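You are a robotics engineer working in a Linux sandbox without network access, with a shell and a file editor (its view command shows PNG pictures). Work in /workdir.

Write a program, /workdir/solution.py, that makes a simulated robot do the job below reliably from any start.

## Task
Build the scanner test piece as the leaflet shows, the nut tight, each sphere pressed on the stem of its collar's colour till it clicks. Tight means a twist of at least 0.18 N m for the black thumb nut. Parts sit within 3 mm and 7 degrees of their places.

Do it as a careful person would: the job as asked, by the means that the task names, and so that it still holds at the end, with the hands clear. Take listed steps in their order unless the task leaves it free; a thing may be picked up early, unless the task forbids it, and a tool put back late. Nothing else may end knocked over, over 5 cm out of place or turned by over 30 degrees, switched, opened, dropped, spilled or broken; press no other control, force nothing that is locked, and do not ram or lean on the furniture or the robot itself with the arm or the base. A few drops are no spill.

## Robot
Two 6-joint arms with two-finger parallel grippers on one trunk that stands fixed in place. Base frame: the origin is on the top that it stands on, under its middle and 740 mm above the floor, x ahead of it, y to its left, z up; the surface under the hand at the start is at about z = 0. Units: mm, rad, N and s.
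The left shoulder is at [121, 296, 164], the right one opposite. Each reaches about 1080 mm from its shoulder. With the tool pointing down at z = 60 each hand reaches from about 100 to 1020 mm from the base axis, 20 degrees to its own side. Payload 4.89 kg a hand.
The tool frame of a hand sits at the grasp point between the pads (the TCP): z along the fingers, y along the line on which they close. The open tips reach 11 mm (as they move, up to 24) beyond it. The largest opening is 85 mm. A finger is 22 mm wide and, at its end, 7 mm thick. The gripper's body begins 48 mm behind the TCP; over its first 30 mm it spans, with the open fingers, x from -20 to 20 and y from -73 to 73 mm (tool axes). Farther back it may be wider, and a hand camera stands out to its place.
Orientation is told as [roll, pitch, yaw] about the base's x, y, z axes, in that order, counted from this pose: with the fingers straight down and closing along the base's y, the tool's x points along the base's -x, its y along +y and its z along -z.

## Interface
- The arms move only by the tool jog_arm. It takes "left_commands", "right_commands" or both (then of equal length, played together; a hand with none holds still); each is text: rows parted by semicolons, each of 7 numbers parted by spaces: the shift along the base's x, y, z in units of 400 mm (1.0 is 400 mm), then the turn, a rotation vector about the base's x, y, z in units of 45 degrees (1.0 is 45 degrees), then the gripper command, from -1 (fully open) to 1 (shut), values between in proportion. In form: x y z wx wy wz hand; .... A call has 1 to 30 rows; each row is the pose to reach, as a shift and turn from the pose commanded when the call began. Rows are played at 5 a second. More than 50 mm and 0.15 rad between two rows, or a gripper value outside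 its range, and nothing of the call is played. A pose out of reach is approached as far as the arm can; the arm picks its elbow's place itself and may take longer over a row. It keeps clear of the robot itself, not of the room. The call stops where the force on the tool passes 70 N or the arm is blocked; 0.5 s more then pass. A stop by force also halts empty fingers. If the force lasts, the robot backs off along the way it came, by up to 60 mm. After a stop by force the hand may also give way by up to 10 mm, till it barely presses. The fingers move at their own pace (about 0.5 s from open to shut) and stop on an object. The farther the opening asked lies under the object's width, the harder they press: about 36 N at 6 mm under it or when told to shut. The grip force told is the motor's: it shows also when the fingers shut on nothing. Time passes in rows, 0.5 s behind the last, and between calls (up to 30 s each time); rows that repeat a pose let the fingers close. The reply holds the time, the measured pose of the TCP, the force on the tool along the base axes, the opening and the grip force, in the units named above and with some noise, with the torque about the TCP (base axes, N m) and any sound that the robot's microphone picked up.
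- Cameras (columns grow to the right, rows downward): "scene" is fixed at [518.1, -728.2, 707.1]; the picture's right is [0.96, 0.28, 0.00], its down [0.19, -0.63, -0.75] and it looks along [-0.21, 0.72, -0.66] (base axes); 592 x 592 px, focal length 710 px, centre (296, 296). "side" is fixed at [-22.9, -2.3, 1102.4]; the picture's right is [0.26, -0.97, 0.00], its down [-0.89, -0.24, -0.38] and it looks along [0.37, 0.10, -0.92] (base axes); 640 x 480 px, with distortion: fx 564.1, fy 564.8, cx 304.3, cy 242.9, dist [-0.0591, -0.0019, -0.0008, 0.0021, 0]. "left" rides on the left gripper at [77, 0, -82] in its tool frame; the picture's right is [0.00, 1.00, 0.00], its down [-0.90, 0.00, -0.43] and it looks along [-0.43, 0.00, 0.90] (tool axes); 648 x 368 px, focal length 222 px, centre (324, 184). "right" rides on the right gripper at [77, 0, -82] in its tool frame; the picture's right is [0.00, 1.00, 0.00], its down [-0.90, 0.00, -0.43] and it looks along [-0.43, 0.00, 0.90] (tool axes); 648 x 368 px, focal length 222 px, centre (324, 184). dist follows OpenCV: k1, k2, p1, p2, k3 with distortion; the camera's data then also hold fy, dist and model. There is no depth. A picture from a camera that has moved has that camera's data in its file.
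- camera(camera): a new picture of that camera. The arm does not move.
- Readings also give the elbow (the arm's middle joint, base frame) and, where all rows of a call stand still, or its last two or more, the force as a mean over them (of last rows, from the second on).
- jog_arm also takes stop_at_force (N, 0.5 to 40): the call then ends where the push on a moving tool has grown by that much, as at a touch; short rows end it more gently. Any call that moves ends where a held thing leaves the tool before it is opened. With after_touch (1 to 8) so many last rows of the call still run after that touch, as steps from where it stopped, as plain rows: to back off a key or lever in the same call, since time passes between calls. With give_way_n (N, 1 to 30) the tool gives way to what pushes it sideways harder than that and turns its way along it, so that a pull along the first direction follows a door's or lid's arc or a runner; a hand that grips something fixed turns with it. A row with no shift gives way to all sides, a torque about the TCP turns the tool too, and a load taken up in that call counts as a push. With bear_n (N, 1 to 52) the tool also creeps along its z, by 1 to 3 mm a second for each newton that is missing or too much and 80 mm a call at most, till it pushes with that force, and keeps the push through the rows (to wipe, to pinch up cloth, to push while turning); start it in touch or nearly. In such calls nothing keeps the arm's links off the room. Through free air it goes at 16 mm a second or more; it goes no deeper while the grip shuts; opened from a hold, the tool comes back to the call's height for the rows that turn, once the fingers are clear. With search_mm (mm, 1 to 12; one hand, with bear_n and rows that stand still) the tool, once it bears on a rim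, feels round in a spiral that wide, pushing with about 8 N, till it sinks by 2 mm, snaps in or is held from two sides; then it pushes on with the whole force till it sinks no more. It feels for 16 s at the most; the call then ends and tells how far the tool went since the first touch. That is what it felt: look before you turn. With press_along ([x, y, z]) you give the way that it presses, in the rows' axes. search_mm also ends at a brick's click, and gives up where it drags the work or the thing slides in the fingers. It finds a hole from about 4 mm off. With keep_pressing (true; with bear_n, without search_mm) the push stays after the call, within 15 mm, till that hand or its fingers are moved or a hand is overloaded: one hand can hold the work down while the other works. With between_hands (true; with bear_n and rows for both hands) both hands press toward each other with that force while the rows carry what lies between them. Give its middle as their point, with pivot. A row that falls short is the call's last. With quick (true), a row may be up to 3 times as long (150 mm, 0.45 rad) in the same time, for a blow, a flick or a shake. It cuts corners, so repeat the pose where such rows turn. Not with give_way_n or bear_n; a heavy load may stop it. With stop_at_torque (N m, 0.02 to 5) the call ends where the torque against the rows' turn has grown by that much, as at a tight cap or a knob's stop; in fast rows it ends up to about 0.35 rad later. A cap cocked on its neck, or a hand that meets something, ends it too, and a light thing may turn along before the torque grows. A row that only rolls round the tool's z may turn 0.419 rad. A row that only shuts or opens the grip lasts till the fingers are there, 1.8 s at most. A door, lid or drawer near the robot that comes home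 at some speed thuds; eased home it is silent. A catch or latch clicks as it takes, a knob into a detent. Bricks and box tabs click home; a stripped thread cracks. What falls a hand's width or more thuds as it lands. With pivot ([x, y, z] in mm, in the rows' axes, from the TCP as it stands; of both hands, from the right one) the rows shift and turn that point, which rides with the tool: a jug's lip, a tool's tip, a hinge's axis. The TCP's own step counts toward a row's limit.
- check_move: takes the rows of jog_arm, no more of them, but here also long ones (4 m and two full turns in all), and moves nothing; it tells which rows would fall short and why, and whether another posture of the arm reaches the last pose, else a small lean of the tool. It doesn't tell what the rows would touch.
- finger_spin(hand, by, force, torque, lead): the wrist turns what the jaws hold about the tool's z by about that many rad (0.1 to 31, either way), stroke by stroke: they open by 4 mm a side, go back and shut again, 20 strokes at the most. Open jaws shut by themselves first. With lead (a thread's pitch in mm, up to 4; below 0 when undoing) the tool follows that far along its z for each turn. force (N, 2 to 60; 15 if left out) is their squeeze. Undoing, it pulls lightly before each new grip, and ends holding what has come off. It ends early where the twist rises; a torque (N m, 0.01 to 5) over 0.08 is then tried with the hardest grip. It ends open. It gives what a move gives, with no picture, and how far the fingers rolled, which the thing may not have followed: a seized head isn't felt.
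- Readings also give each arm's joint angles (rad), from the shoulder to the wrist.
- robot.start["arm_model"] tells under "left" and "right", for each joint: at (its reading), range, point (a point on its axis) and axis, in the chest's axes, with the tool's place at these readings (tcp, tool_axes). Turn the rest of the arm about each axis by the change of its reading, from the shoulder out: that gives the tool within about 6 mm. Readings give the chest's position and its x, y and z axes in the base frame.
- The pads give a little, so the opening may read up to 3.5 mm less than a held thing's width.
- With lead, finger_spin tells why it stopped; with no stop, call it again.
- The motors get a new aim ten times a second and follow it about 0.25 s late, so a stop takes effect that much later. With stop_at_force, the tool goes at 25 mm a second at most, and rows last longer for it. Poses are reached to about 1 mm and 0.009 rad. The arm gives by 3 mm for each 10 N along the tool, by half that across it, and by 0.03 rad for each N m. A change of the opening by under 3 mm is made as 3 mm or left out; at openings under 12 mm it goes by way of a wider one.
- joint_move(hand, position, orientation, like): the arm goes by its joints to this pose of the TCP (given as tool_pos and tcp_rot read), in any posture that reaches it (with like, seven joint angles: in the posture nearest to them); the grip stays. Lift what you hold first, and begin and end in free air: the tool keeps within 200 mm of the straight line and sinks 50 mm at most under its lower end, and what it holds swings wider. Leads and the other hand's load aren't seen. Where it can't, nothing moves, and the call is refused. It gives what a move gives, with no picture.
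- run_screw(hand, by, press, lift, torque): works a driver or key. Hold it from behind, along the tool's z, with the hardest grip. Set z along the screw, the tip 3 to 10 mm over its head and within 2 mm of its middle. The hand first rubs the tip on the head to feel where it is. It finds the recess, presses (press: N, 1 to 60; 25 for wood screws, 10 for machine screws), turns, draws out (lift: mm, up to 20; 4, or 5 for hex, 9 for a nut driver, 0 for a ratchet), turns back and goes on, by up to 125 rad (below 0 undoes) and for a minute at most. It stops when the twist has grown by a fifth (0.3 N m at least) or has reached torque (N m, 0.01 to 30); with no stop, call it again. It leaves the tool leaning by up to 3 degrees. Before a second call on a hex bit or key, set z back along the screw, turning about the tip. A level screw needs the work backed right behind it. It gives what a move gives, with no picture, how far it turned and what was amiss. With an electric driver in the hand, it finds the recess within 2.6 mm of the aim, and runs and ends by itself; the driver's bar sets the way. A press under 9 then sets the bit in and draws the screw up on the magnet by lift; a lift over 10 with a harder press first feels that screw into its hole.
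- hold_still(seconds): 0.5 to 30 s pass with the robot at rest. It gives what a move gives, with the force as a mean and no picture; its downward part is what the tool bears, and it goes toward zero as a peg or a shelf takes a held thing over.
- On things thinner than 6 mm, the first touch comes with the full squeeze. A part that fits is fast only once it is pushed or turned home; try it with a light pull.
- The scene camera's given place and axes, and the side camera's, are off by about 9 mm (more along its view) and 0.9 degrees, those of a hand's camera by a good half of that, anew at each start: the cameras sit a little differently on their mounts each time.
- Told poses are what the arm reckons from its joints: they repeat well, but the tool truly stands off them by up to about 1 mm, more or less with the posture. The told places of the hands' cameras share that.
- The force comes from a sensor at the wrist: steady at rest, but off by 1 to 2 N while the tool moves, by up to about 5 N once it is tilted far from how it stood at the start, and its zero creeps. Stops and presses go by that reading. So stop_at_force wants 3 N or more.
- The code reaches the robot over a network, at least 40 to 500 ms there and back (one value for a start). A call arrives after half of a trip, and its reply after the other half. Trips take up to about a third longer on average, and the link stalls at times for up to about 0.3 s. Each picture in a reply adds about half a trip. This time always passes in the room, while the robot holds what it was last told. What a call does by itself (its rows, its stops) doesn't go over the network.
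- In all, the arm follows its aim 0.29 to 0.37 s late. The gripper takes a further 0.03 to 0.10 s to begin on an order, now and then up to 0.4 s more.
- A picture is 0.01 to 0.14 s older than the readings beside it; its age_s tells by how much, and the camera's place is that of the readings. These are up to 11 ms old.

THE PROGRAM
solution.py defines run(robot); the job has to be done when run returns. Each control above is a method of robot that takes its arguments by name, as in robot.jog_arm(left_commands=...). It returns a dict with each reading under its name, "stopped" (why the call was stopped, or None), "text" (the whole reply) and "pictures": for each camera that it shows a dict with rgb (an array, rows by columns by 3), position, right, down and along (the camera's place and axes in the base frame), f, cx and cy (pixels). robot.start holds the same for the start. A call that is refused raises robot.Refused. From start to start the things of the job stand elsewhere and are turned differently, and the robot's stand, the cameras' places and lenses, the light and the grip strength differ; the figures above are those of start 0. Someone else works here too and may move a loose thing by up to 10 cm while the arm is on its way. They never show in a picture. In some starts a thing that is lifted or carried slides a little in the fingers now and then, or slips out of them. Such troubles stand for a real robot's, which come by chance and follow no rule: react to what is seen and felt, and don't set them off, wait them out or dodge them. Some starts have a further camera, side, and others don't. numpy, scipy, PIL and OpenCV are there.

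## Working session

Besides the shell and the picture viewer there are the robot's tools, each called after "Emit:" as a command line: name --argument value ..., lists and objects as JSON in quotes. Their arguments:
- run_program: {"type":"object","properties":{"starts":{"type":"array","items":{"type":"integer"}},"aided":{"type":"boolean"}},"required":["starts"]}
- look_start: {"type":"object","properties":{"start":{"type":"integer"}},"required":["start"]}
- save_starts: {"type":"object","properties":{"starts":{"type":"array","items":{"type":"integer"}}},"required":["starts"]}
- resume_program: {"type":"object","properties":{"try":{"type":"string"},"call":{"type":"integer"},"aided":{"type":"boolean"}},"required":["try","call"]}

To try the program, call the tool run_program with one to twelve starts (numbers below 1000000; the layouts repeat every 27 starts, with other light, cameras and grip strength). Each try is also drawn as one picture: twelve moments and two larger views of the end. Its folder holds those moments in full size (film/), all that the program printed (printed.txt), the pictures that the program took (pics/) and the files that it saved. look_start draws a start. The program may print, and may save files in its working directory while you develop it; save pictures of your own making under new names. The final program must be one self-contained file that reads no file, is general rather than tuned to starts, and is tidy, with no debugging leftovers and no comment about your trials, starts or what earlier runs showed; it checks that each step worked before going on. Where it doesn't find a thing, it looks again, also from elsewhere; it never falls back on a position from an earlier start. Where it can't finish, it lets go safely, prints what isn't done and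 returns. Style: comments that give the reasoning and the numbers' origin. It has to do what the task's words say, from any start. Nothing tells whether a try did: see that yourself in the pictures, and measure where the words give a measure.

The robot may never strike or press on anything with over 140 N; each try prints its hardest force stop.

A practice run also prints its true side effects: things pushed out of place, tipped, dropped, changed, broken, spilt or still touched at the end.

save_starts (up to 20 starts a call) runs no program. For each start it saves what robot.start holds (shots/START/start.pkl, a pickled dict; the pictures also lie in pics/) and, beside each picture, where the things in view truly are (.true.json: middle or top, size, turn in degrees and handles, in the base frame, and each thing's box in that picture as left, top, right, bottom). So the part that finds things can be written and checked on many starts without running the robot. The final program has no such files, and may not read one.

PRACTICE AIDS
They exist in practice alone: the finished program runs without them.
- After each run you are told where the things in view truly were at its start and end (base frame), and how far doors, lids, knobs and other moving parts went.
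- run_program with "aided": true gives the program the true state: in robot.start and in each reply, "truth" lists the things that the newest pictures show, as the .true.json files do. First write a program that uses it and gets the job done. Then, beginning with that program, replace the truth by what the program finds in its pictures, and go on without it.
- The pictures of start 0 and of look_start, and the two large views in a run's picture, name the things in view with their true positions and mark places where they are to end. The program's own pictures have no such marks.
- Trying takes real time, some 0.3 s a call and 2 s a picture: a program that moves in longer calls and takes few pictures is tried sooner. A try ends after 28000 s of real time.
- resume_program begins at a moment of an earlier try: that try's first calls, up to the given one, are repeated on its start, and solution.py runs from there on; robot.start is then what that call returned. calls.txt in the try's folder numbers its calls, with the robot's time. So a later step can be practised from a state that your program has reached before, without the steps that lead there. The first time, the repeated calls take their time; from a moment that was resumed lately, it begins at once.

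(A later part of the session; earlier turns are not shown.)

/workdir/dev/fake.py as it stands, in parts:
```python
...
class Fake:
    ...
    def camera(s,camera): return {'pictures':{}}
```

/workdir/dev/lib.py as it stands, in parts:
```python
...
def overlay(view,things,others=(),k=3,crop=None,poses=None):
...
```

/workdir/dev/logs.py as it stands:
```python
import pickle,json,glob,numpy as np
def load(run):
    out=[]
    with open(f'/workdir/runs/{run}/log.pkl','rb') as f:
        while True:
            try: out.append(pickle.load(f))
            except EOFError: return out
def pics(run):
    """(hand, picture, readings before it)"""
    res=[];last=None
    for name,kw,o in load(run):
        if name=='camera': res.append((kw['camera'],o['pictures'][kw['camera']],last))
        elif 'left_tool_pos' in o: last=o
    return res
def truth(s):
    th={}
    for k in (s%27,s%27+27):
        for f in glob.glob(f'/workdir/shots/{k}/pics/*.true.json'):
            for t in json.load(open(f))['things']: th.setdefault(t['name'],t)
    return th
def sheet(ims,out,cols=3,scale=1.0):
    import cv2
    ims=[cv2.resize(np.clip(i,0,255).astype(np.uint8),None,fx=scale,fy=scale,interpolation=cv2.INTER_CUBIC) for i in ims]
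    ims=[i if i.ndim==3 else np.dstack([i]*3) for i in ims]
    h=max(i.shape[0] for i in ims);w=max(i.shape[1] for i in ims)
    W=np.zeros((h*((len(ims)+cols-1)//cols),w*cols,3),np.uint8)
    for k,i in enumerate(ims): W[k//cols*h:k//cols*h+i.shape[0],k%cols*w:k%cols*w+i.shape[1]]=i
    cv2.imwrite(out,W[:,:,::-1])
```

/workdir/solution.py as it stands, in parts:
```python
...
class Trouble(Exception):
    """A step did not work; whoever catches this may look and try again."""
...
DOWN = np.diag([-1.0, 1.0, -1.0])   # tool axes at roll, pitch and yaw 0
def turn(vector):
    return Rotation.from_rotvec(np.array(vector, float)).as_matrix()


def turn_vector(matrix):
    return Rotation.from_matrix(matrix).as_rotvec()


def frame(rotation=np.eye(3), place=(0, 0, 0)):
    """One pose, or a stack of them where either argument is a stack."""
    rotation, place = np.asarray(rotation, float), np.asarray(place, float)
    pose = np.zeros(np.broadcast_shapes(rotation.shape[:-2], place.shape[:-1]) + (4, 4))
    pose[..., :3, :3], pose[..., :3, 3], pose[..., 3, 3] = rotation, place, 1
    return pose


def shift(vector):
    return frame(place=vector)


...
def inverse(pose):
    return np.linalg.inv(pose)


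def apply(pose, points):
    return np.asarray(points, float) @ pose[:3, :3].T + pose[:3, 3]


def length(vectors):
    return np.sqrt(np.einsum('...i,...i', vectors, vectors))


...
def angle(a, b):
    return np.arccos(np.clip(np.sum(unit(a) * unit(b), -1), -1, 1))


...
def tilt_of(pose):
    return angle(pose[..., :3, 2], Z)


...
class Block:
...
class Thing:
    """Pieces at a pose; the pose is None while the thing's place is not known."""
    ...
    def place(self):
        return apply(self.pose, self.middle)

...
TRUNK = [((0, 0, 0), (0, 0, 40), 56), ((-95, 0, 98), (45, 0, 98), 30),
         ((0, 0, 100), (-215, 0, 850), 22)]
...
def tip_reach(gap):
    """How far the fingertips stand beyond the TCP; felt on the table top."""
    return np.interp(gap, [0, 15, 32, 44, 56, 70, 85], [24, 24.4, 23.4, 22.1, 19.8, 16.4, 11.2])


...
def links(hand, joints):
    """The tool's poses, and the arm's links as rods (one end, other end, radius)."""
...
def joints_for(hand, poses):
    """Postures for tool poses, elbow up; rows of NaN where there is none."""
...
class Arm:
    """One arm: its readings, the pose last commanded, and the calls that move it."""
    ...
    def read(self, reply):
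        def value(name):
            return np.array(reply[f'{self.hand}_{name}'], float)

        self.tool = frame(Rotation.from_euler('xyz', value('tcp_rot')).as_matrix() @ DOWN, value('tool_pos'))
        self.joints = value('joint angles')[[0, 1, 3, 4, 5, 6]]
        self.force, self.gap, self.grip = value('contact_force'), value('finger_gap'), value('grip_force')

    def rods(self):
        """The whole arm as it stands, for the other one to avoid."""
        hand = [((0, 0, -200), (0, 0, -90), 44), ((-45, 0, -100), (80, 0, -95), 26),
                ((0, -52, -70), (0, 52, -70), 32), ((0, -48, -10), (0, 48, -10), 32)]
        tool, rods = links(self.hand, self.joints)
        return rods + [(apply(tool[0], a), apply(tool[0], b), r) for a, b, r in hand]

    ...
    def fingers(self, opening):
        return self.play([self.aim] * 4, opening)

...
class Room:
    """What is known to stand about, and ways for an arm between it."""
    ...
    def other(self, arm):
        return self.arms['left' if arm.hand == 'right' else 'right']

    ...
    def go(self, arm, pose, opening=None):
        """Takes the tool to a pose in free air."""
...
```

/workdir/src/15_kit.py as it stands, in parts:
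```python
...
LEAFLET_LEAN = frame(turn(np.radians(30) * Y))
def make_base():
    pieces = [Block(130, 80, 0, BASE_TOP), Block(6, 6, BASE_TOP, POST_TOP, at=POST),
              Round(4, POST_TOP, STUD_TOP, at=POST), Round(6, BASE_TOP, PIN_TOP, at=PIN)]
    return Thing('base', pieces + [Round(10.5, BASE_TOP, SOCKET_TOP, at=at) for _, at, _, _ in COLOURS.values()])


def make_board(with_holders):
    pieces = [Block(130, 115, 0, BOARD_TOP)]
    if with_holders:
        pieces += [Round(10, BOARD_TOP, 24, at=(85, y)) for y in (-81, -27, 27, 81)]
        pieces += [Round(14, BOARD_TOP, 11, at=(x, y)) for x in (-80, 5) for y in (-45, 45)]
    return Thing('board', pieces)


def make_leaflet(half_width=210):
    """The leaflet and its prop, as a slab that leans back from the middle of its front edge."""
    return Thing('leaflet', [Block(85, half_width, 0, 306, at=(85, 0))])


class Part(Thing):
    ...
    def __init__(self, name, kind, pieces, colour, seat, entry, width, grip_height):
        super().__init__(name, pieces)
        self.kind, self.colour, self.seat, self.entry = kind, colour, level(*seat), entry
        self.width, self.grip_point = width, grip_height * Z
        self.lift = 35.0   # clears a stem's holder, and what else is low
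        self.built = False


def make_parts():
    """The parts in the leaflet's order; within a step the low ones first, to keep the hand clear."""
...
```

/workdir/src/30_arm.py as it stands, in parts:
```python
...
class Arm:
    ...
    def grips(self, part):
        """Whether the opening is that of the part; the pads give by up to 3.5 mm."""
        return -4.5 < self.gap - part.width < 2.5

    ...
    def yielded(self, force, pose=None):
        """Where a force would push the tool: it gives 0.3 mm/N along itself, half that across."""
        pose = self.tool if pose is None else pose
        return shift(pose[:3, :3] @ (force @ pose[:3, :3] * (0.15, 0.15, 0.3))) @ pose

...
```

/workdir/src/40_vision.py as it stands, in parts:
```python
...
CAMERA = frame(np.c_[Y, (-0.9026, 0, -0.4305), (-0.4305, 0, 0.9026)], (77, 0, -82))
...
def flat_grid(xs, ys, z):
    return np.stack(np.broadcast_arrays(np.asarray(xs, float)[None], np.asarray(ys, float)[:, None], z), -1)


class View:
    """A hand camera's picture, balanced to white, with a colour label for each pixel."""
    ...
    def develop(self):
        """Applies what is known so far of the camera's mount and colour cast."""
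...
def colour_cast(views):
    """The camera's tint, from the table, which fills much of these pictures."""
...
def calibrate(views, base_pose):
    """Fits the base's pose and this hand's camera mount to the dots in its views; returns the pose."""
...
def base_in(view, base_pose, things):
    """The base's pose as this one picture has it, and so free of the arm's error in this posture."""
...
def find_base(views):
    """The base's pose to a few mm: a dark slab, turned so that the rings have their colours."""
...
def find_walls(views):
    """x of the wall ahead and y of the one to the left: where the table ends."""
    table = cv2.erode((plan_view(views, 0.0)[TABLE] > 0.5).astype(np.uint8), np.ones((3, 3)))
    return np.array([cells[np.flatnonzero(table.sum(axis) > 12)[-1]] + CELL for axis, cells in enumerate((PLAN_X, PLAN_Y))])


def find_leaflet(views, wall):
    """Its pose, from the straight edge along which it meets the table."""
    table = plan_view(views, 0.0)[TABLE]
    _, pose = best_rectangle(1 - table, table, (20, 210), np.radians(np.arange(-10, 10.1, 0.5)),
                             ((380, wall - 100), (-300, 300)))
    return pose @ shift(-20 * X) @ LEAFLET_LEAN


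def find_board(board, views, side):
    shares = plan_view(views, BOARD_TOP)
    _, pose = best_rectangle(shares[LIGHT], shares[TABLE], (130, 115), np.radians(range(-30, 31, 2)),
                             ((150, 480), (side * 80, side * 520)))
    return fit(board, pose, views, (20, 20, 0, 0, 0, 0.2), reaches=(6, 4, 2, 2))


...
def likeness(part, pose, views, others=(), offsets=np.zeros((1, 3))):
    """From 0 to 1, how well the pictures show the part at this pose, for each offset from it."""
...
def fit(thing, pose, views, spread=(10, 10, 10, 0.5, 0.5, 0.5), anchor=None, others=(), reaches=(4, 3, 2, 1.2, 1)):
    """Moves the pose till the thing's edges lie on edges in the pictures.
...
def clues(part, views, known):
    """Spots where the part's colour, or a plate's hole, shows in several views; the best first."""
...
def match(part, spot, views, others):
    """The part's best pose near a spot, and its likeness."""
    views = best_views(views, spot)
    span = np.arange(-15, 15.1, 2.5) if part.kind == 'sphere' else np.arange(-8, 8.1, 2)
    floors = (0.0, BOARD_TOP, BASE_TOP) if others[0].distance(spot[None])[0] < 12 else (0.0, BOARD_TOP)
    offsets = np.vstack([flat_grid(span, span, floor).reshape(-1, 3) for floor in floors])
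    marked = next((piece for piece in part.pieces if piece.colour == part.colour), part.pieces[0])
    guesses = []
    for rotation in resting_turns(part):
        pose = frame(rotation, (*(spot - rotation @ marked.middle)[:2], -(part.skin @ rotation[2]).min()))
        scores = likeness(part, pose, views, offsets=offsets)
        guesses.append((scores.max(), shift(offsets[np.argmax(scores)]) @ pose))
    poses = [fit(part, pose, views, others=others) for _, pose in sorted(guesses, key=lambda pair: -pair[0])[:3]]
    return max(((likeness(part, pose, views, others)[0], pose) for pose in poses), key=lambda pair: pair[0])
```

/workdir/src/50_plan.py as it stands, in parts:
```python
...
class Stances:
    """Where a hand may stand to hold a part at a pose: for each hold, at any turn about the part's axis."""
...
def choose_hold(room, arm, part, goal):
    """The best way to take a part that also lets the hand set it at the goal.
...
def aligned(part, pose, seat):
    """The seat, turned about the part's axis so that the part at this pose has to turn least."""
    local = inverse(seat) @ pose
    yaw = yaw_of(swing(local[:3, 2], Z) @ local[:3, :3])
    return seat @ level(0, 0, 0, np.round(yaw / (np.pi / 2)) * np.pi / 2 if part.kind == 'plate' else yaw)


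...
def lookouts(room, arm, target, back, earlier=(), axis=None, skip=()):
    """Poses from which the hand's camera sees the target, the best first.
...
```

```bash
cd /workdir; cat > src/60_job.py <<'E'


# ----------------------------------------------------------------- the job

SIDES = {'left': 1, 'right': -1}
PARK = (340, 430, 300)
# Where the left camera surveys from, as x, y, z, yaw and pitch; the right one mirrors it.
# They show the base from all round and at several rolls, as the calibration needs.
SURVEY = [(330, 400, 290, 0, 0), (330, 130, 290, 0, 0), (330, -20, 270, -90, 0),
          (280, 60, 270, 90, 10), (210, 170, 290, 0, 25.5), (250, 390, 290, 0, 25.5)]
SEARCH_SPOTS = flat_grid((150, 320, 480), (-480, -300, -110, 110, 300, 480), 15).reshape(-1, 3)
# The least likeness of a true part; look-alikes stay about a fifth under it.
LIKE = {'plate': 0.52, 'nut': 0.52, 'cone': 0.45, 'stem': 0.4, 'sphere': 0.27}
THREAD_PITCH, THREAD_LENGTH = 1.25, 7.5   # M8; the nut drops on the stud to this far over its seat
NUT_TWIST = 0.28                          # N m; half as much again as is asked for


class Job:
    def __init__(self, robot):
        self.robot = robot
        self.arms = {hand: Arm(robot, hand) for hand in SIDES}
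        self.room = Room(self.arms)
        self.base, self.parts = make_base(), make_parts()
        self.boards = [make_board(False), make_board(True)]
        # Stands for whatever has not been seen yet; a stem in its holder is 116 tall.
        self.unseen = Thing('unseen', [Block(250, 700, 0, 125, at=(450, 0))], np.eye(4))

    @property
    def things(self):
        return [thing for thing in self.room.things if thing.pose is not None and thing is not self.unseen]

    # Moving and looking

    def park(self, arm):
        pose = frame(DOWN, np.multiply(PARK, (1, SIDES[arm.hand], 1)))
        if length(arm.aim[:3, 3] - pose[:3, 3]) > 10:
            self.room.go(arm, pose, None if arm.load else 85)

    def take_turn(self, arm):
        """Only one arm works at a time; the other waits out of its way."""
        self.park(self.room.other(arm))
        return arm

    def arms_for(self, place):
        """The arm on that side first."""
        return sorted(self.arms.values(), key=lambda arm: -SIDES[arm.hand] * place[1])

    def snap(self, arm):
        picture = self.robot.camera(camera=arm.hand)['pictures'][arm.hand]
        return View(arm, picture, links(arm.hand, arm.joints)[1][:5] + self.room.other(arm).rods() + TRUNK)

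    def look(self, arm, target, back=85, opening=85, **wishes):
        """A picture of the target from the best place that the arm gets to."""
        for pose in itertools.islice(lookouts(self.room, arm, target, back, **wishes), 3):
            try:
                self.room.go(arm, pose, None if arm.load else opening)
            except Trouble:
                continue
            return self.snap(arm)
        raise Trouble('no place to look from')

    # Finding things

    def survey(self):
        # Till they are seen, the walls and the leaflet are taken to be as near as they can be.
        leaflet = make_leaflet(360)
        leaflet.pose = shift(425 * X) @ LEAFLET_LEAN
        self.room.walls, self.room.things = np.array([645.0, 580.0]), [leaflet, self.unseen]
        for arm in self.arms.values():
            arm.line(shift(max(320 - arm.aim[2, 3], 0) * Z) @ arm.aim, in_air=True)
        views = []
        for hand, side in SIDES.items():
            arm = self.take_turn(self.arms[hand])
            for x, y, z, yaw, pitch in SURVEY:
                rotation = turn(np.radians(side * yaw) * Z) @ turn(np.radians(pitch) * Y) @ DOWN
                self.room.go(arm, frame(rotation, (x, side * y, z) - rotation @ CAMERA[:3, 3]), 85)
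                views.append(self.snap(arm))
            arm.cast = colour_cast(views[-len(SURVEY):])
        for view in views:
            view.develop()
        rough = find_base(views)
        for arm in self.arms.values():
            self.base.pose = calibrate([view for view in views if view.arm is arm], rough)
        self.room.walls, leaflet = find_walls(views), make_leaflet()
        leaflet.pose = find_leaflet(views, self.room.walls[0])
        for board, side in zip(self.boards, (-1, 1)):
            board.pose = find_board(board, views, side)
        self.room.things = [self.base, leaflet, *self.boards, *self.parts, self.unseen]
        for part in self.parts:
            self.recognise(part, views)
        for part in self.parts:
            if part.pose is None:
                self.search(part, np.array([300, 300 if part.kind in ('stem', 'sphere') else -300, 0]), views)
        self.unseen.pose = None

    def recognise(self, part, views):
        """Tries the spots that hint at the part, and takes the first that clearly is it."""
        known = [thing for thing in self.things if thing not in self.boards and thing is not self.base]
        best = (LIKE[part.kind], None)
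        for spot in clues(part, views, known + [self.base] * (part.kind != 'sphere'))[:8]:
            best = max(best, match(part, spot, views, self.things), key=lambda pair: pair[0])
            if best[0] > 1.15 * LIKE[part.kind]:
                break
        part.pose = best[1]
        note('recognise', part.name, best[0], part.pose is not None and where(part))  #dev
        return part.pose is not None

    def search(self, part, near, views=()):
        """Looks over the table, beginning near a place, till the part is found."""
        part.pose, self.unseen.pose, views = None, np.eye(4), list(views)
        try:
            for spot in [near, near, *sorted(SEARCH_SPOTS, key=lambda spot: length(spot - near))]:
                spot = np.array([*spot[:2], 15])
                try:
                    views.append(self.look(self.take_turn(self.arms_for(spot)[0]), spot, 160, earlier=views[-1:]))
                except Trouble:
                    continue
                if len(views) > 1 and self.recognise(part, views):
                    return
        finally:
            self.unseen.pose = None
        raise Trouble(f'the {part.name} was not found')

    def inspect(self, part):
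        """Measures the part's pose in two close-ups, and returns them."""
        for _ in range(3):
            if part.pose is None:
                self.search(part, part.last_seen)
            arm, views = self.take_turn(self.arms_for(part.place)[0]), []
            axis = part.pose[:3, 2] if part.kind in ('stem', 'sphere') else None
            for _ in range(2):
                views.append(self.look(arm, part.place, earlier=views, axis=axis, skip=(part,)))
            pose = fit(part, part.pose, views, others=self.things)
            marked = apply(part.pose, part.marked.middle)
            score, pose = max((likeness(part, pose, views, self.things)[0], pose), match(part, marked, views, self.things),
                              key=lambda pair: pair[0])
            part.last_seen, part.pose = part.place, pose
            note('inspect', part.name, score, where(part), part.place - part.last_seen); keep('inspect', part, views)  #dev
            if score > LIKE[part.kind]:
                return views
            part.pose = None
            self.recognise(part, views)
        raise Trouble(f'the {part.name} could not be made out')

    # Picking up

    def fetch(self, part):
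        """Takes the part in a hand, and returns that arm."""
        views = self.inspect(part)
        for goal, arm in itertools.product((self.base.pose @ part.seat, None), self.arms_for(part.place)):
            if plan := choose_hold(self.room, self.take_turn(arm), part, goal):
                break
        else:
            raise Trouble(f'no hand can get at the {part.name}')
        held, tool, opening = plan
        self.room.go(arm, tool @ shift(-APPROACH * Z), opening)
        # The last picture counts most: it shares the arm's error with the grasp.
        view, grasp = self.snap(arm), inverse(part.pose) @ tool
        pose = fit(part, part.pose, views + [view], others=self.things, reaches=(2, 1.2, 1))
        pose = fit(part, pose, [view], (0.6, 0.6, 0.6, 0, 0, 0), others=self.things, reaches=(1.5, 1))
        score = likeness(part, pose, [view], self.things)[0]
        note('pregrasp', part.name, score, apply(pose, part.middle) - part.place, np.degrees(angle(pose[:3, 2], part.pose[:3, 2]))); keep('pregrasp', part, [view], pose)  #dev
        if score < 0.7 * LIKE[part.kind]:
            raise Trouble(f'the {part.name} is no longer where it was')
        part.pose, tool = pose, pose @ grasp
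        arm.line(tool, step=5, stop_at_force=6)
        if length(arm.tool[:3, 3] - tool[:3, 3]) < 2.5:
            arm.fingers(0)
        note('shut', arm.gap, arm.tool[:3, 3] - tool[:3, 3], arm.force)  #dev
        if not arm.grips(part):
            self.let_go(arm, opening)
            raise Trouble(f'the fingers missed the {part.name}')
        arm.load = part, shift((inverse(arm.tool) @ tool)[:3, 3] * (1, 0, 1)) @ held
        arm.line(shift(part.lift * Z) @ arm.aim, step=12)
        return arm

    def let_go(self, arm, opening):
        arm.play([arm.tool])   # takes the strain off first, or the hand would spring
        arm.fingers(opening)
        arm.load = None
        arm.line(arm.aim @ shift(-APPROACH * Z), step=15, rest=1)

    # Setting in

    def measure_load(self, view):
        """Fits the held part's pose in the fingers, where it may have slid or pivoted."""
        arm, (part, held) = view.arm, view.arm.load
        if not arm.grips(part):
            raise Trouble(f'the {part.name} slipped out of the fingers')
        anchor = view.tool @ shift(apply(held, part.grip_point))
        # Flat pads leave a ball free to roll any way, all else only about their line.
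        loose = 0.1 if part.kind == 'sphere' else 0.01
        pose = fit(part, view.tool @ held, [view], (1, 0.5, 1, loose, 0.05, loose), anchor, reaches=(3, 2, 1.2, 1, 1))
        score = likeness(part, pose, [view])[0]
        change = inverse(anchor) @ pose @ inverse(view.tool @ held) @ anchor  #dev
        note('in hand', part.name, score, change[:3, 3], np.degrees(turn_vector(change[:3, :3]))); keep('hand', part, [view], pose)  #dev
        arm.load, part.pose = (part, inverse(view.tool) @ pose), pose

    def deliver(self, arm):
        """Carries the held part to its seat and sets it in."""
        part, rise = arm.load[0], arm.load[0].entry + HOVER
        _, tool, opening = Stances(self.room, arm, part, self.base.pose @ part.seat, arm.load[1], rise).best()
        if tool is None:
            raise Trouble(f'the {part.name} cannot be set in as it is held')
        self.room.go(arm, shift(rise * Z) @ tool)
        view = self.snap(arm)
        self.measure_load(view)
        base = base_in(view, self.base.pose, [thing for thing in self.parts if thing.pose is not None])
        if base is None:
            raise Trouble('the base is no longer where it was')
        tool = aligned(part, part.pose, base @ part.seat) @ inverse(arm.load[1])
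        arm.line(shift((part.entry + 4) * Z) @ tool, step=10)
        play = THREAD_LENGTH if part.kind == 'nut' else 0
        left = self.lower(arm, shift(play * Z) @ tool)
        if left > 2.5:
            arm.line(shift(rise * Z) @ tool, step=10)
            raise Trouble(f'the {part.name} did not go on')
        if part.kind == 'sphere':
            self.press(arm)
        self.let_go(arm, opening)
        part.pose = self.base.pose @ inverse(base) @ shift(play * Z) @ aligned(part, part.pose, base @ part.seat)
        view = self.snap(arm)
        note('set', part.name, likeness(part, part.pose, [view], self.things)[0]); keep('set', part, [view])  #dev

    def lower(self, arm, tool):
        """Lowers the hand to a pose till it bears on something; returns the height still left."""
        goal = tool[2, 3]
        for force in (5, 5, 7, 9):
            before = arm.tool[2, 3]
            reply = arm.line(shift((goal - 3 - arm.aim[2, 3]) * Z) @ arm.aim, step=2, stop_at_force=force)
            note('lower', force, arm.tool[:3, 3] - tool[:3, 3], arm.force, bool(reply['stopped']))  #dev
            if arm.tool[2, 3] - goal < 1.5:
                break
            arm.play([arm.tool])   # goes along with a chamfer's push to the side
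        return arm.tool[2, 3] - goal

    def press(self, arm):
        """Pushes straight down, harder and harder, till the sphere snaps on."""
        snaps = arm.snaps
        for force in (12, 18, 24, 30):
            arm.play([arm.yielded(-force * share * Z) for share in (0.6, 0.8, 1, 1)])
            note('press', force, arm.tool[:3, 3], arm.force, arm.snaps - snaps)  #dev
            if arm.snaps > snaps:
                return

    def tighten(self, nut):
        """Spins the nut down its stud with the hand upright and centred over it."""
        held = frame(DOWN, (tip_reach(nut.width) - 3) * Z) @ shift(-nut.grip_point)
        arm = self.take_turn(self.arms['right'])
        stances = Stances(self.room, arm, nut, nut.pose, held, 0)
        stances.cost += abs(joints_for(arm.hand, stances.tools)[:, 5])   # leaves the wrist room for its strokes
        stances.cost[np.isnan(stances.cost)] = np.inf
        _, tool, opening = stances.best()
        self.room.go(arm, tool @ shift(-APPROACH * Z), opening)
        view = self.snap(arm)
        base = base_in(view, self.base.pose, [thing for thing in self.parts if thing.pose is not None])
        arm.line(base @ inverse(self.base.pose) @ tool, step=5, stop_at_force=6)
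        for _ in range(6):
            reply = self.robot.finger_spin(hand=arm.hand, by=31, lead=THREAD_PITCH, torque=NUT_TWIST)
            arm.read(reply)
            note('spin', reply['stopped'], reply['fingers rolled'], arm.tool[:3, 3] - tool[:3, 3], arm.force)  #dev
            if reply['stopped']:
                break
        arm.aim = arm.tool.copy()
        self.let_go(arm, opening)
        nut.pose = self.base.pose @ nut.seat

    def build(self, part):
        for _ in range(3):
            try:
                arm = next((arm for arm in self.arms.values() if arm.load), None) or self.fetch(part)
                self.deliver(arm)
                if part.kind == 'nut':
                    self.tighten(part)
                part.built = True
                return
            except Trouble as trouble:
                print(f'{part.name}: {trouble}')
        raise Trouble('gave up')


def run(robot):
    robot = _Logged(robot)  #dev
    job = Job(robot)
    try:
        job.survey()
        for part in job.parts:
            job.build(part)
        for arm in job.arms.values():
            job.park(arm)
    except Trouble as trouble:
        print(f'Stopped: {trouble}')
E
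python3 - <<'E'
p='/workdir/src/15_kit.py'; s=open(p).read()
s=s.replace("""        self.built = False
""","""        self.marked = next((piece for piece in pieces if piece.colour == colour), pieces[0])
        self.built, self.last_seen = False, None
""")
open(p,'w').write(s)
p='/workdir/src/40_vision.py'; s=open(p).read()
s=s.replace("""    marked = next((piece for piece in part.pieces if piece.colour == part.colour), part.pieces[0])
""","").replace("rotation @ marked.middle","rotation @ part.marked.middle")
open(p,'w').write(s)
E
cat > dev/log.py <<'E'


# ---- development only
import pickle as _pickle, time as _time
np.set_printoptions(precision=2, suppress=True, linewidth=200)
_DEV = {'n': 0, 't': 0.0, 'trace': None, 'keep': None}
def note(*a):
    if _DEV['trace']:
        print(_DEV['n'], '%.0fs' % _DEV['t'], *[round(float(x), 2) if isinstance(x, (float, np.floating)) else x for x in a], file=_DEV['trace'], flush=True)
def where(p): return f'{p.place.round(1)} tilt {np.degrees(tilt_of(p.pose)):.1f}'
def describe(part, held, tool, opening):
    g = apply(held, part.grip_point)
    return f'pitch {np.degrees(np.arctan2(-held[0, 2], -held[2, 2])):.0f} across {g[0]:.1f} depth {tip_reach(part.width) - g[2]:.1f} open {opening:.0f} lean {np.degrees(angle(tool[:3, 2], -Z)):.0f}'
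def keep(tag, part, views, pose=None):
    if _DEV['keep']:
        _pickle.dump(dict(tag=tag, n=_DEV['n'], name=part.name, pose=part.pose if pose is None else pose, load=views[0].arm.load and views[0].arm.load[1],
                          views=[dict(call=v.call, told=v.told, tool=v.tool, gap=v.gap, rods=v.rods, hand=v.arm.hand, mount=v.arm.mount, cast=v.arm.cast) for v in views],
                          things={t.name + str(k): t.pose for k, t in enumerate(_DEV['job'].room.things)}), _DEV['keep']); _DEV['keep'].flush()
_view_init, _job_init = View.__init__, Job.__init__
def _vi(s, *a): s.call = _DEV['n']; _view_init(s, *a)
def _ji(s, *a): _DEV['job'] = s; _job_init(s, *a)
View.__init__, Job.__init__ = _vi, _ji
class _Logged:
    def __init__(s, robot):
        s._r = robot; s.start = robot.start; s.Refused = robot.Refused; s.f = None
        if not getattr(type(robot), 'offline', False):
            s.f = open('log.pkl', 'wb'); _DEV['trace'] = open('trace.txt', 'w'); _DEV['keep'] = open('keep.pkl', 'wb'); s.put('start', {}, robot.start)
    def put(s, name, kw, o):
        if s.f:
            o = {k: (v if k != 'pictures' else {h: dict(x) for h, x in v.items() if h in ('left', 'right')}) for k, v in o.items()}
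            _pickle.dump((name, kw, o), s.f); s.f.flush()
    def __getattr__(s, name):
        def call(**kw):
            o = getattr(s._r, name)(**kw); _DEV['n'] += 1; _DEV['t'] = o.get('time_s', _DEV['t']); s.put(name, kw, o)
            if o.get('stopped') and 'as much as was asked' not in o['stopped']: note('STOPPED', o['stopped'][:150])
            for line in o.get('text', '').splitlines():
                if line.startswith('heard'): note(line)
            return o
        return call
E
cat > dev/build.py <<'E'
"""dev: with tracing; final: without the lines marked #dev"""
import sys,glob
def build(dev=True):
    s=''.join(open(f).read() for f in sorted(glob.glob('/workdir/src/*.py')))
    if dev: return s+open('/workdir/dev/log.py').read()
    return ''.join(l for l in s.splitlines(True) if not l.rstrip().endswith('#dev'))
if __name__=='__main__':
    s=build(sys.argv[1]=='dev'); compile(s,'solution.py','exec'); open('/workdir/solution.py','w').write(s); print(len(s.splitlines()),'lines')
E
sed -i "s|^def build().*|from build import build|" dev/lib.py
python3 dev/build.py dev; python3 -m pyflakes solution.py 2>&1 | head; df -h /workdir | tail -1; du -sh runs
```

```text
1540 lines
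python3.13: No module named pyflakes
/dev/vda        252G  1.9G   80G   3% /
264M	runs
```

Emit:
run_program --starts '[0]'

```text
start 0: the program ran to its end; ended at 459 s after 188 calls; force stops 0; side effects: tp red stem is still touched; picture: runs/011_start0/film.png
truly, at the start (base frame, mm): test piece base middle [286.0, 19.0, 35.0], turned 10.0 degrees; red stem middle [267.0, 398.0, 35.0], turned 37.0 degrees; yellow stem middle [449.0, 377.0, 44.0], turned -91.0 degrees; green stem middle [447.0, 215.0, 53.0], turned -91.0 degrees; blue stem middle [448.0, 323.0, 62.0], turned -91.0 degrees; large step plate middle [240.0, -266.0, 13.0], turned -6.0 degrees; medium step plate middle [438.0, -141.0, 13.0], turned 161.0 degrees; small step plate middle [268.0, -359.0, 11.0], turned -35.0 degrees; gauge cone middle [216.0, -196.0, 27.0], turned -38.0 degrees; red collar sphere middle [397.0, 288.0, 20.0], turned -129.0 degrees; yellow collar sphere middle [319.0, 316.0, 22.0], turned 143.0 degrees; green collar sphere middle [293.0, 190.0, 24.0], turned -57.0 degrees; blue collar sphere middle [358.0, 216.0, 32.0], turned -161.0 degrees; black thumb nut middle [398.0, -252.0, 17.0], turned 105.0 degrees; test piece leaflet middle [623.0, -72.0, 133.0], turned -94.0 degrees; sphere parts board middle [363.0, 297.0, 12.0], turned -91.0 degrees
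truly, at the end (base frame, mm): test piece base middle [286.0, 18.0, 35.0], turned 10.0 degrees; red stem middle [402.0, -12.0, 82.0], turned 16.0 degrees; yellow stem middle [449.0, 377.0, 44.0], turned -91.0 degrees; green stem middle [447.0, 215.0, 53.0], turned -91.0 degrees; blue stem middle [448.0, 323.0, 62.0], turned -91.0 degrees; large step plate middle [251.0, 12.0, 28.0], turned 10.0 degrees; medium step plate middle [252.0, 12.0, 38.0], turned -170.0 degrees; small step plate middle [251.0, 12.0, 48.0], turned -80.0 degrees; gauge cone middle [333.0, 27.0, 45.0], turned -104.0 degrees; red collar sphere middle [397.0, 288.0, 20.0], turned -129.0 degrees; yellow collar sphere middle [319.0, 316.0, 22.0], turned 143.0 degrees; green collar sphere middle [293.0, 190.0, 24.0], turned -57.0 degrees; blue collar sphere middle [358.0, 216.0, 32.0], turned -161.0 degrees; black thumb nut middle [251.0, 12.0, 61.0], turned 118.0 degrees; test piece leaflet middle [623.0, -72.0, 133.0], turned -94.0 degrees; gauge parts board middle [356.0, -243.0, 4.0], turned -94.0 degrees
cone: the fingers missed the cone
red stem: the red stem did not go on
red stem: the red stem did not go on
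red stem: the red stem did not go on
Stopped: gave up
```

```bash
cd /workdir; cat runs/011_start0/trace.txt | cut -c1-190
cat >> dev/lib.py <<'E'
class A0:
    def __init__(s,d): s.hand,s.mount,s.cast,s.gap,s.tool,s.load=d['hand'],d['mount'],d['cast'],d['gap'],d['tool'],None
def kept(run,tags=None,name=None):
    """records with .views rebuilt, .part and .things at their poses"""
    L=load(run); out=[]
    with open(f'/workdir/runs/{run}/keep.pkl','rb') as f:
        while True:
            try: r=pickle.load(f)
            except EOFError: break
            if (tags and r['tag'] not in tags) or (name and name not in r['name']): continue
            V=[View(A0(d),L[d['call']][2]['pictures'][d['hand']],d['rods']) for d in r['views']]
            parts=make_parts(); th=[make_base(),make_leaflet(),make_board(False),make_board(True),*parts]
            for t,p in zip(th,r['things'].values()): t.pose=p
            part=next(p for p in parts if p.name==r['name']); part.pose=r['pose']
            out.append(types.SimpleNamespace(tag=r['tag'],n=r['n'],run=run,views=V,part=part,load=r['load'],base=th[0],things=[t for t in th if t.pose is not None]))
    return out
def label(im,text):
    im=np.ascontiguousarray(im); cv2.putText(im,text,(4,14),0,0.45,(255,255,0),1,cv2.LINE_AA); return im
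E
cat > dev/show.py <<'E'
"""show.py run tags name [k crop cols]"""
from lib import *
a=sys.argv; k=int(a[4]) if len(a)>4 else 3; crop=int(a[5]) if len(a)>5 else 150; cols=int(a[6]) if len(a)>6 else 5
R=[r for run in a[1].split(',') for r in kept(run,None if a[2]=='-' else a[2].split(','),None if a[3]=='-' else a[3])]
sheet([label(overlay(v,[r.part],r.things,k=k,crop=crop or None),f'{r.run[3:]} {r.n} {r.tag}') for r in R for v in r.views],'/workdir/v/a.png',cols=cols)
E
python3 dev/show.py 011_start0 - cone 3 150 5; cp v/a.png v/b.png; python3 dev/show.py 011_start0 - stem 3 200 4
```

```text
30 48s calibrate left [-0.45 -2.48 -3.1   0.    0.    0.   -2.28 -1.34 -0.03] 0.15 33
30 48s calibrate left [-0.44 -2.48 -3.09  0.    0.    0.    0.   -0.   -0.  ] 0.15 33
30 48s calibrate left [-0.44 -2.48 -3.09  0.    0.    0.    0.   -0.    0.  ] 0.15 33
30 48s calibrate right [-0.75 -2.29  5.7   0.   -0.    0.   -1.37 -1.8  -0.03] 0.11 26
30 48s calibrate right [-0.77 -2.24  5.74  0.   -0.    0.   -0.   -0.    0.  ] 0.11 27
30 48s calibrate right [-0.77 -2.24  5.74  0.   -0.    0.    0.    0.    0.  ] 0.11 27
30 48s recognise large step plate 0.7 [ 239.9 -266.1   11.8] tilt 1.0
30 48s recognise medium step plate 0.65 [ 438.  -140.5   12.8] tilt 0.5
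30 48s recognise small step plate 0.7 [ 268.3 -359.6    8.8] tilt 14.8
30 48s recognise thumb nut 0.76 [ 397.7 -251.7   14.8] tilt 4.7
30 48s recognise cone 0.7 [ 215.7 -196.4   27.3] tilt 14.3
30 48s recognise red stem 0.55 [266.5 398.4  37.9] tilt 1.4
30 48s recognise yellow stem 0.57 [447.2 376.4  44.9] tilt 1.9
30 48s recognise green stem 0.63 [446.3 215.5  51.3] tilt 0.7
30 48s recognise blue stem 0.59 [447.1 323.   63.1] tilt 0.9
30 48s recognise red sphere 0.37 [398.5 -17.8  37.8] tilt 34.5
30 48s recognise yellow sphere 0.44 [317.7 315.6  23. ] tilt 73.3
30 48s recognise green sphere 0.48 [292.5 190.   23.9] tilt 61.2
30 48s recognise blue sphere 0.35 [357.8 216.6  31.1] tilt 4.0
34 77s inspect large step plate 0.62 [ 240.2 -266.5   13.1] tilt 0.6 [ 0.33 -0.34  1.26]
34 77s hold large step plate right 6.67 pitch 15 across 6.5 depth 3.5 open 70 lean 16
36 80s pregrasp large step plate 0.71 [-0.52  0.06 -0.05] 0.23
38 85s shut 56.0 [0.23 0.1  0.52] [ 0.3  1.  -0.6]
41 89s in hand large step plate 0.63 [-0.19 -0.29  0.15] [ 0.01  0.51 -0.01]
41 89s base_in [0 2 3 4 5 6 7 8] [-0.25 -0.33 -0.16] [ 0.06 -0.08  0.  ] 0.14
43 96s lower 5 [-0.06 -0.4  -0.05] [0.  0.7 0.9] True
47 100s set large step plate 0.73
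51 105s inspect medium step plate 0.7 [ 437.8 -140.6   13.2] tilt 0.6 [-0.25 -0.05  0.34]
51 105s hold medium step plate right 3.37 pitch -0 across 0.0 depth 3.5 open 58 lean 1
53 110s pregrasp medium step plate 0.55 [ 0.25 -0.22  0.22] 0.48
55 114s shut 44.1 [ 0.03 -0.22  0.42] [ 1.1 -0.2 -0.1]
58 118s in hand medium step plate 0.65 [-0.13 -0.36  0.06] [-0.1  -0.1   0.11]
58 118s base_in [0 1 2 3 8] [ 0.2  -0.08 -0.6 ] [0.01 0.06 0.11] 0.14
60 125s lower 5 [0.03 0.2  1.09] [-0.7 -0.3  1.4] True
64 129s set medium step plate 0.58
68 135s inspect small step plate 0.75 [ 268.3 -359.    11.1] tilt 15.5 [-0.04  0.6   2.3 ]
68 135s hold small step plate right 5.76 pitch -15 across -6.5 depth 3.5 open 46 lean 9
70 137s pregrasp small step plate 0.59 [ 0.23 -0.3  -0.43] 0.48
72 142s shut 31.9 [-0.34  0.17  0.23] [ 0.3 -0.6 -0.2]
75 146s in hand small step plate 0.49 [-0.04 -0.15 -0.15] [-0.08 -0.88  0.06]
75 146s base_in [0 1 2 3 8] [-0.05 -0.06 -0.55] [ 0.01  0.08 -0.03] 0.16
77 151s lower 5 [-0.2   0.03  0.73] [0.7 0.2 0.5] True
81 155s set small step plate 0.6
85 161s inspect thumb nut 0.67 [ 398.1 -251.4   16.3] tilt 4.9 [0.45 0.25 1.45]
85 161s hold thumb nut right 1.64 pitch -0 across 0.0 depth 7.0 open 42 lean 5
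87 164s pregrasp thumb nut 0.7 [-0.08 -0.25 -0.7 ] 3.37
89 168s shut 28.1 [-0.02 -0.35  0.02] [ 0.2  0.7 -0.6]
92 173s in hand thumb nut 0.57 [-0.46 -0.17  0.3 ] [-0.02  1.75  0.  ]
92 173s base_in [0 1 4 5 6 7 8] [-0.16  0.79 -0.75] [-0.04  0.06  0.04] 0.14
94 176s lower 5 [-0.33  0.07 -0.22] [ 1.  -0.1 -0.1] True
98 180s set thumb nut 0.49
100 183s base_in [0 1 2 3 5 6 7 8] [-0.05  0.08 -0.72] [ 0.02  0.11 -0.02] 0.18
102 249s spin None 18.5 [-0.55 -0.41 -3.44] [0.1 0.3 0.4]
103 311s spin None 15.71 [-0.25  0.29 -6.14] [-0.2  0.3  0.3]
104 346s STOPPED the twist at the wrist rose to the torque asked for
104 346s spin the twist at the wrist rose to the torque asked for 3.96 [-0.55 -0.41 -6.44] [0.  0.5 0.9]
111 355s inspect cone 0.67 [ 217.5 -196.    29.9] tilt 8.4 [1.77 0.48 2.61]
111 355s hold cone right 3.15 pitch -0 across 0.0 depth 3.5 open 54 lean 8
113 358s pregrasp cone 0.63 [-0.86 -0.44 -0.01] 3.46
114 360s shut 54.5 [-1.43  0.41  8.94] [-0.6  0.1  0.4]
121 368s inspect cone 0.66 [ 215.9 -195.9   27.4] tilt 15.3 [-0.69  0.48 -2.52]
121 368s hold cone right 5.51 pitch -15 across -6.5 depth 3.5 open 54 lean 9
124 375s pregrasp cone 0.69 [0.19 0.09 0.41] 1.08
126 380s shut 39.7 [0.07 0.3  0.44] [ 0.  -0.3  0.4]
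129 384s in hand cone 0.42 [ 0.22 -0.34 -0.08] [-0.03 -0.45 -0.01]
129 384s base_in [0 1 2 3 4 5 6] [-0.85 -0.66 -0.59] [ 0.06 -0.01  0.17] 0.22
131 388s lower 5 [0.07 0.16 1.93] [-1.8 -0.5  1.1] True
133 390s lower 5 [0.07 0.16 1.93] [-1.3 -0.6  1. ] True
135 392s lower 7 [0.07 0.16 1.93] [-1.6 -0.8  1. ] True
137 394s lower 9 [-0.43 -0.04  1.93] [-0.6 -0.6  0.7] True
142 399s set cone 0.51
147 410s inspect red stem 0.5 [265.2 391.9  32.3] tilt 12.1 [-1.37 -6.47 -5.57]
147 410s hold red stem left 2.89 pitch -0 across 0.0 depth 3.5 open 29 lean 12
149 413s pregrasp red stem 0.34 [-0.18  0.39  0.52] 0.93
151 417s shut 14.8 [ 0.27 -0.35  0.05] [0.1 0.2 0.4]
154 422s in hand red stem 0.24 [ 0.14 -0.08  0.11] [ 0.08 -0.13  0.  ]
154 422s base_in [2 3 4 5 6 7 8] [-1.75  0.07  0.14] [-0.01 -0.05  0.2 ] 0.22
156 425s lower 5 [ 0.7  -0.04 14.24] [-0.1  0.2  0.2] True
158 427s lower 5 [ 0.7  -0.14 14.24] [-0.1  0.2  0.6] True
160 430s lower 7 [ 0.8  -0.24 14.24] [0.2 0.1 0.5] True
162 432s lower 9 [ 0.8  -0.24 14.24] [0.2 0.  0.8] True
166 435s in hand red stem 0.25 [-0.04 -0.08 -0.01] [ 0.07 -0.2   0.  ]
166 435s base_in [2 3 5 6 7 8] [-1.56 -0.1   0.01] [-0.01 -0.05  0.2 ] 0.09
168 438s lower 5 [-0.04 -0.35 14.49] [-0.2 -0.5  0.9] True
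170 440s lower 5 [-0.14 -0.35 14.49] [-0.7 -0.5  1.1] True
172 442s lower 7 [-0.04 -0.45 14.39] [-0.1 -0.6  1.3] True
174 444s lower 9 [ 0.06 -0.55 14.39] [-0.4 -0.5  1.2] True
178 448s in hand red stem 0.26 [ 0.05 -0.02  0.02] [0.02 0.22 0.  ]
178 448s base_in [2 3 4 5 6 7 8] [-1.6   0.09 -0.11] [-0.02 -0.05  0.2 ] 0.2
180 451s lower 5 [-0.6   0.44 14.68] [0.1 0.3 1.4] True
182 453s lower 5 [-0.6   0.34 14.68] [0.1 0.1 1.6] True
184 455s lower 7 [-0.5   0.24 14.68] [0.5 0.5 1.5] True
186 457s lower 9 [-0.4   0.04 14.58] [0.6 0.4 1.5] True
```

View /workdir/v/b.png

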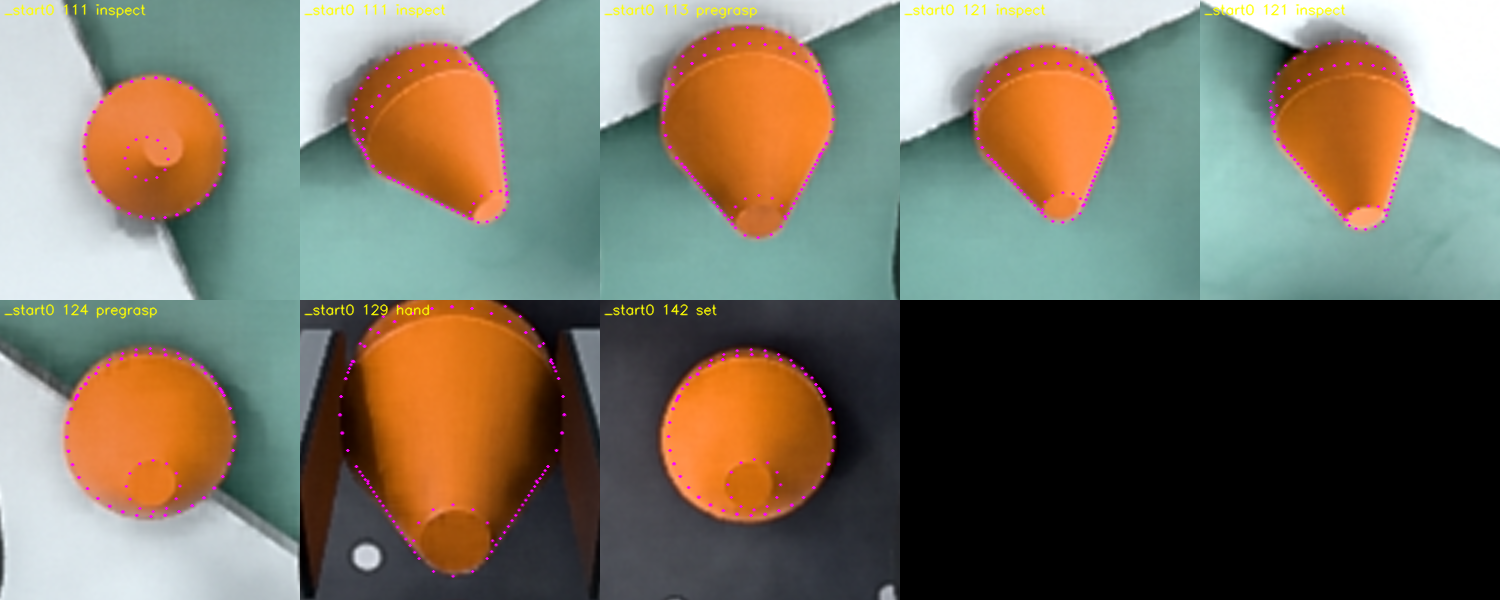

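View /workdir/v/a.png

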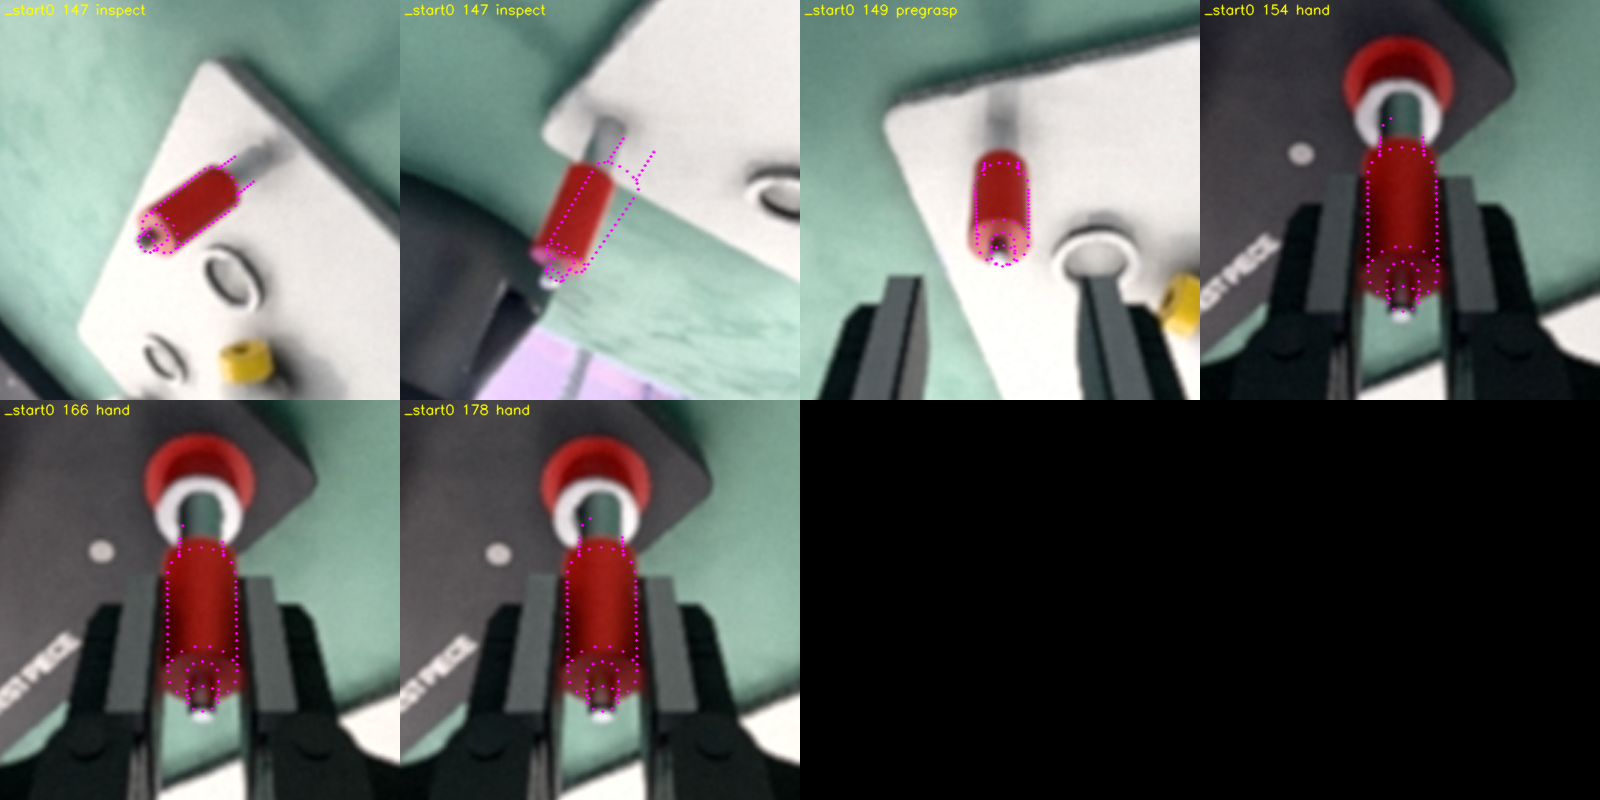

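```bash
cd /workdir; cat > dev/t8.py <<'E'
from lib import *
r=kept('011_start0',['inspect'],'red stem')[0]
r.part.pose=shift((267,398,8))
sheet([overlay(v,r.things,(),k=2) for v in r.views],'/workdir/v/a.png',cols=1)
L=load('011_start0')
for n in range(143,148):
    name,kw,o=L[n]
    if name=='camera': P=o['pictures']['left']; print(P['position'],P['age_s'],P['along'])
    else: print(n,o['time_s'],o['left_tool_pos'],o['left_tcp_rot'],len(kw.get('left_commands','').split(';')))
for v in r.views: print(v.told[:3,3],v.told[:3,2])
E
python3 dev/t8.py
```

```text
143 403.1 [340.1, 430.3, 300.2] [0.0, 0.003, -0.001] 1
144 406.0 [308.0, 440.1, 99.6] [-0.749, -0.18, -0.975] 11
[305.4 542.  143.9] 0.034 [-0.21 -0.79 -0.57]
146 409.5 [325.5, 398.3, 99.0] [-0.454, -0.642, -2.468] 13
[430.2 435.6 111.3] 0.053 [-0.9  -0.21 -0.39]
[305.67 543.03 144.9 ] [-0.2  -0.79 -0.57]
[430.62 436.19 111.91] [-0.9  -0.21 -0.39]
```

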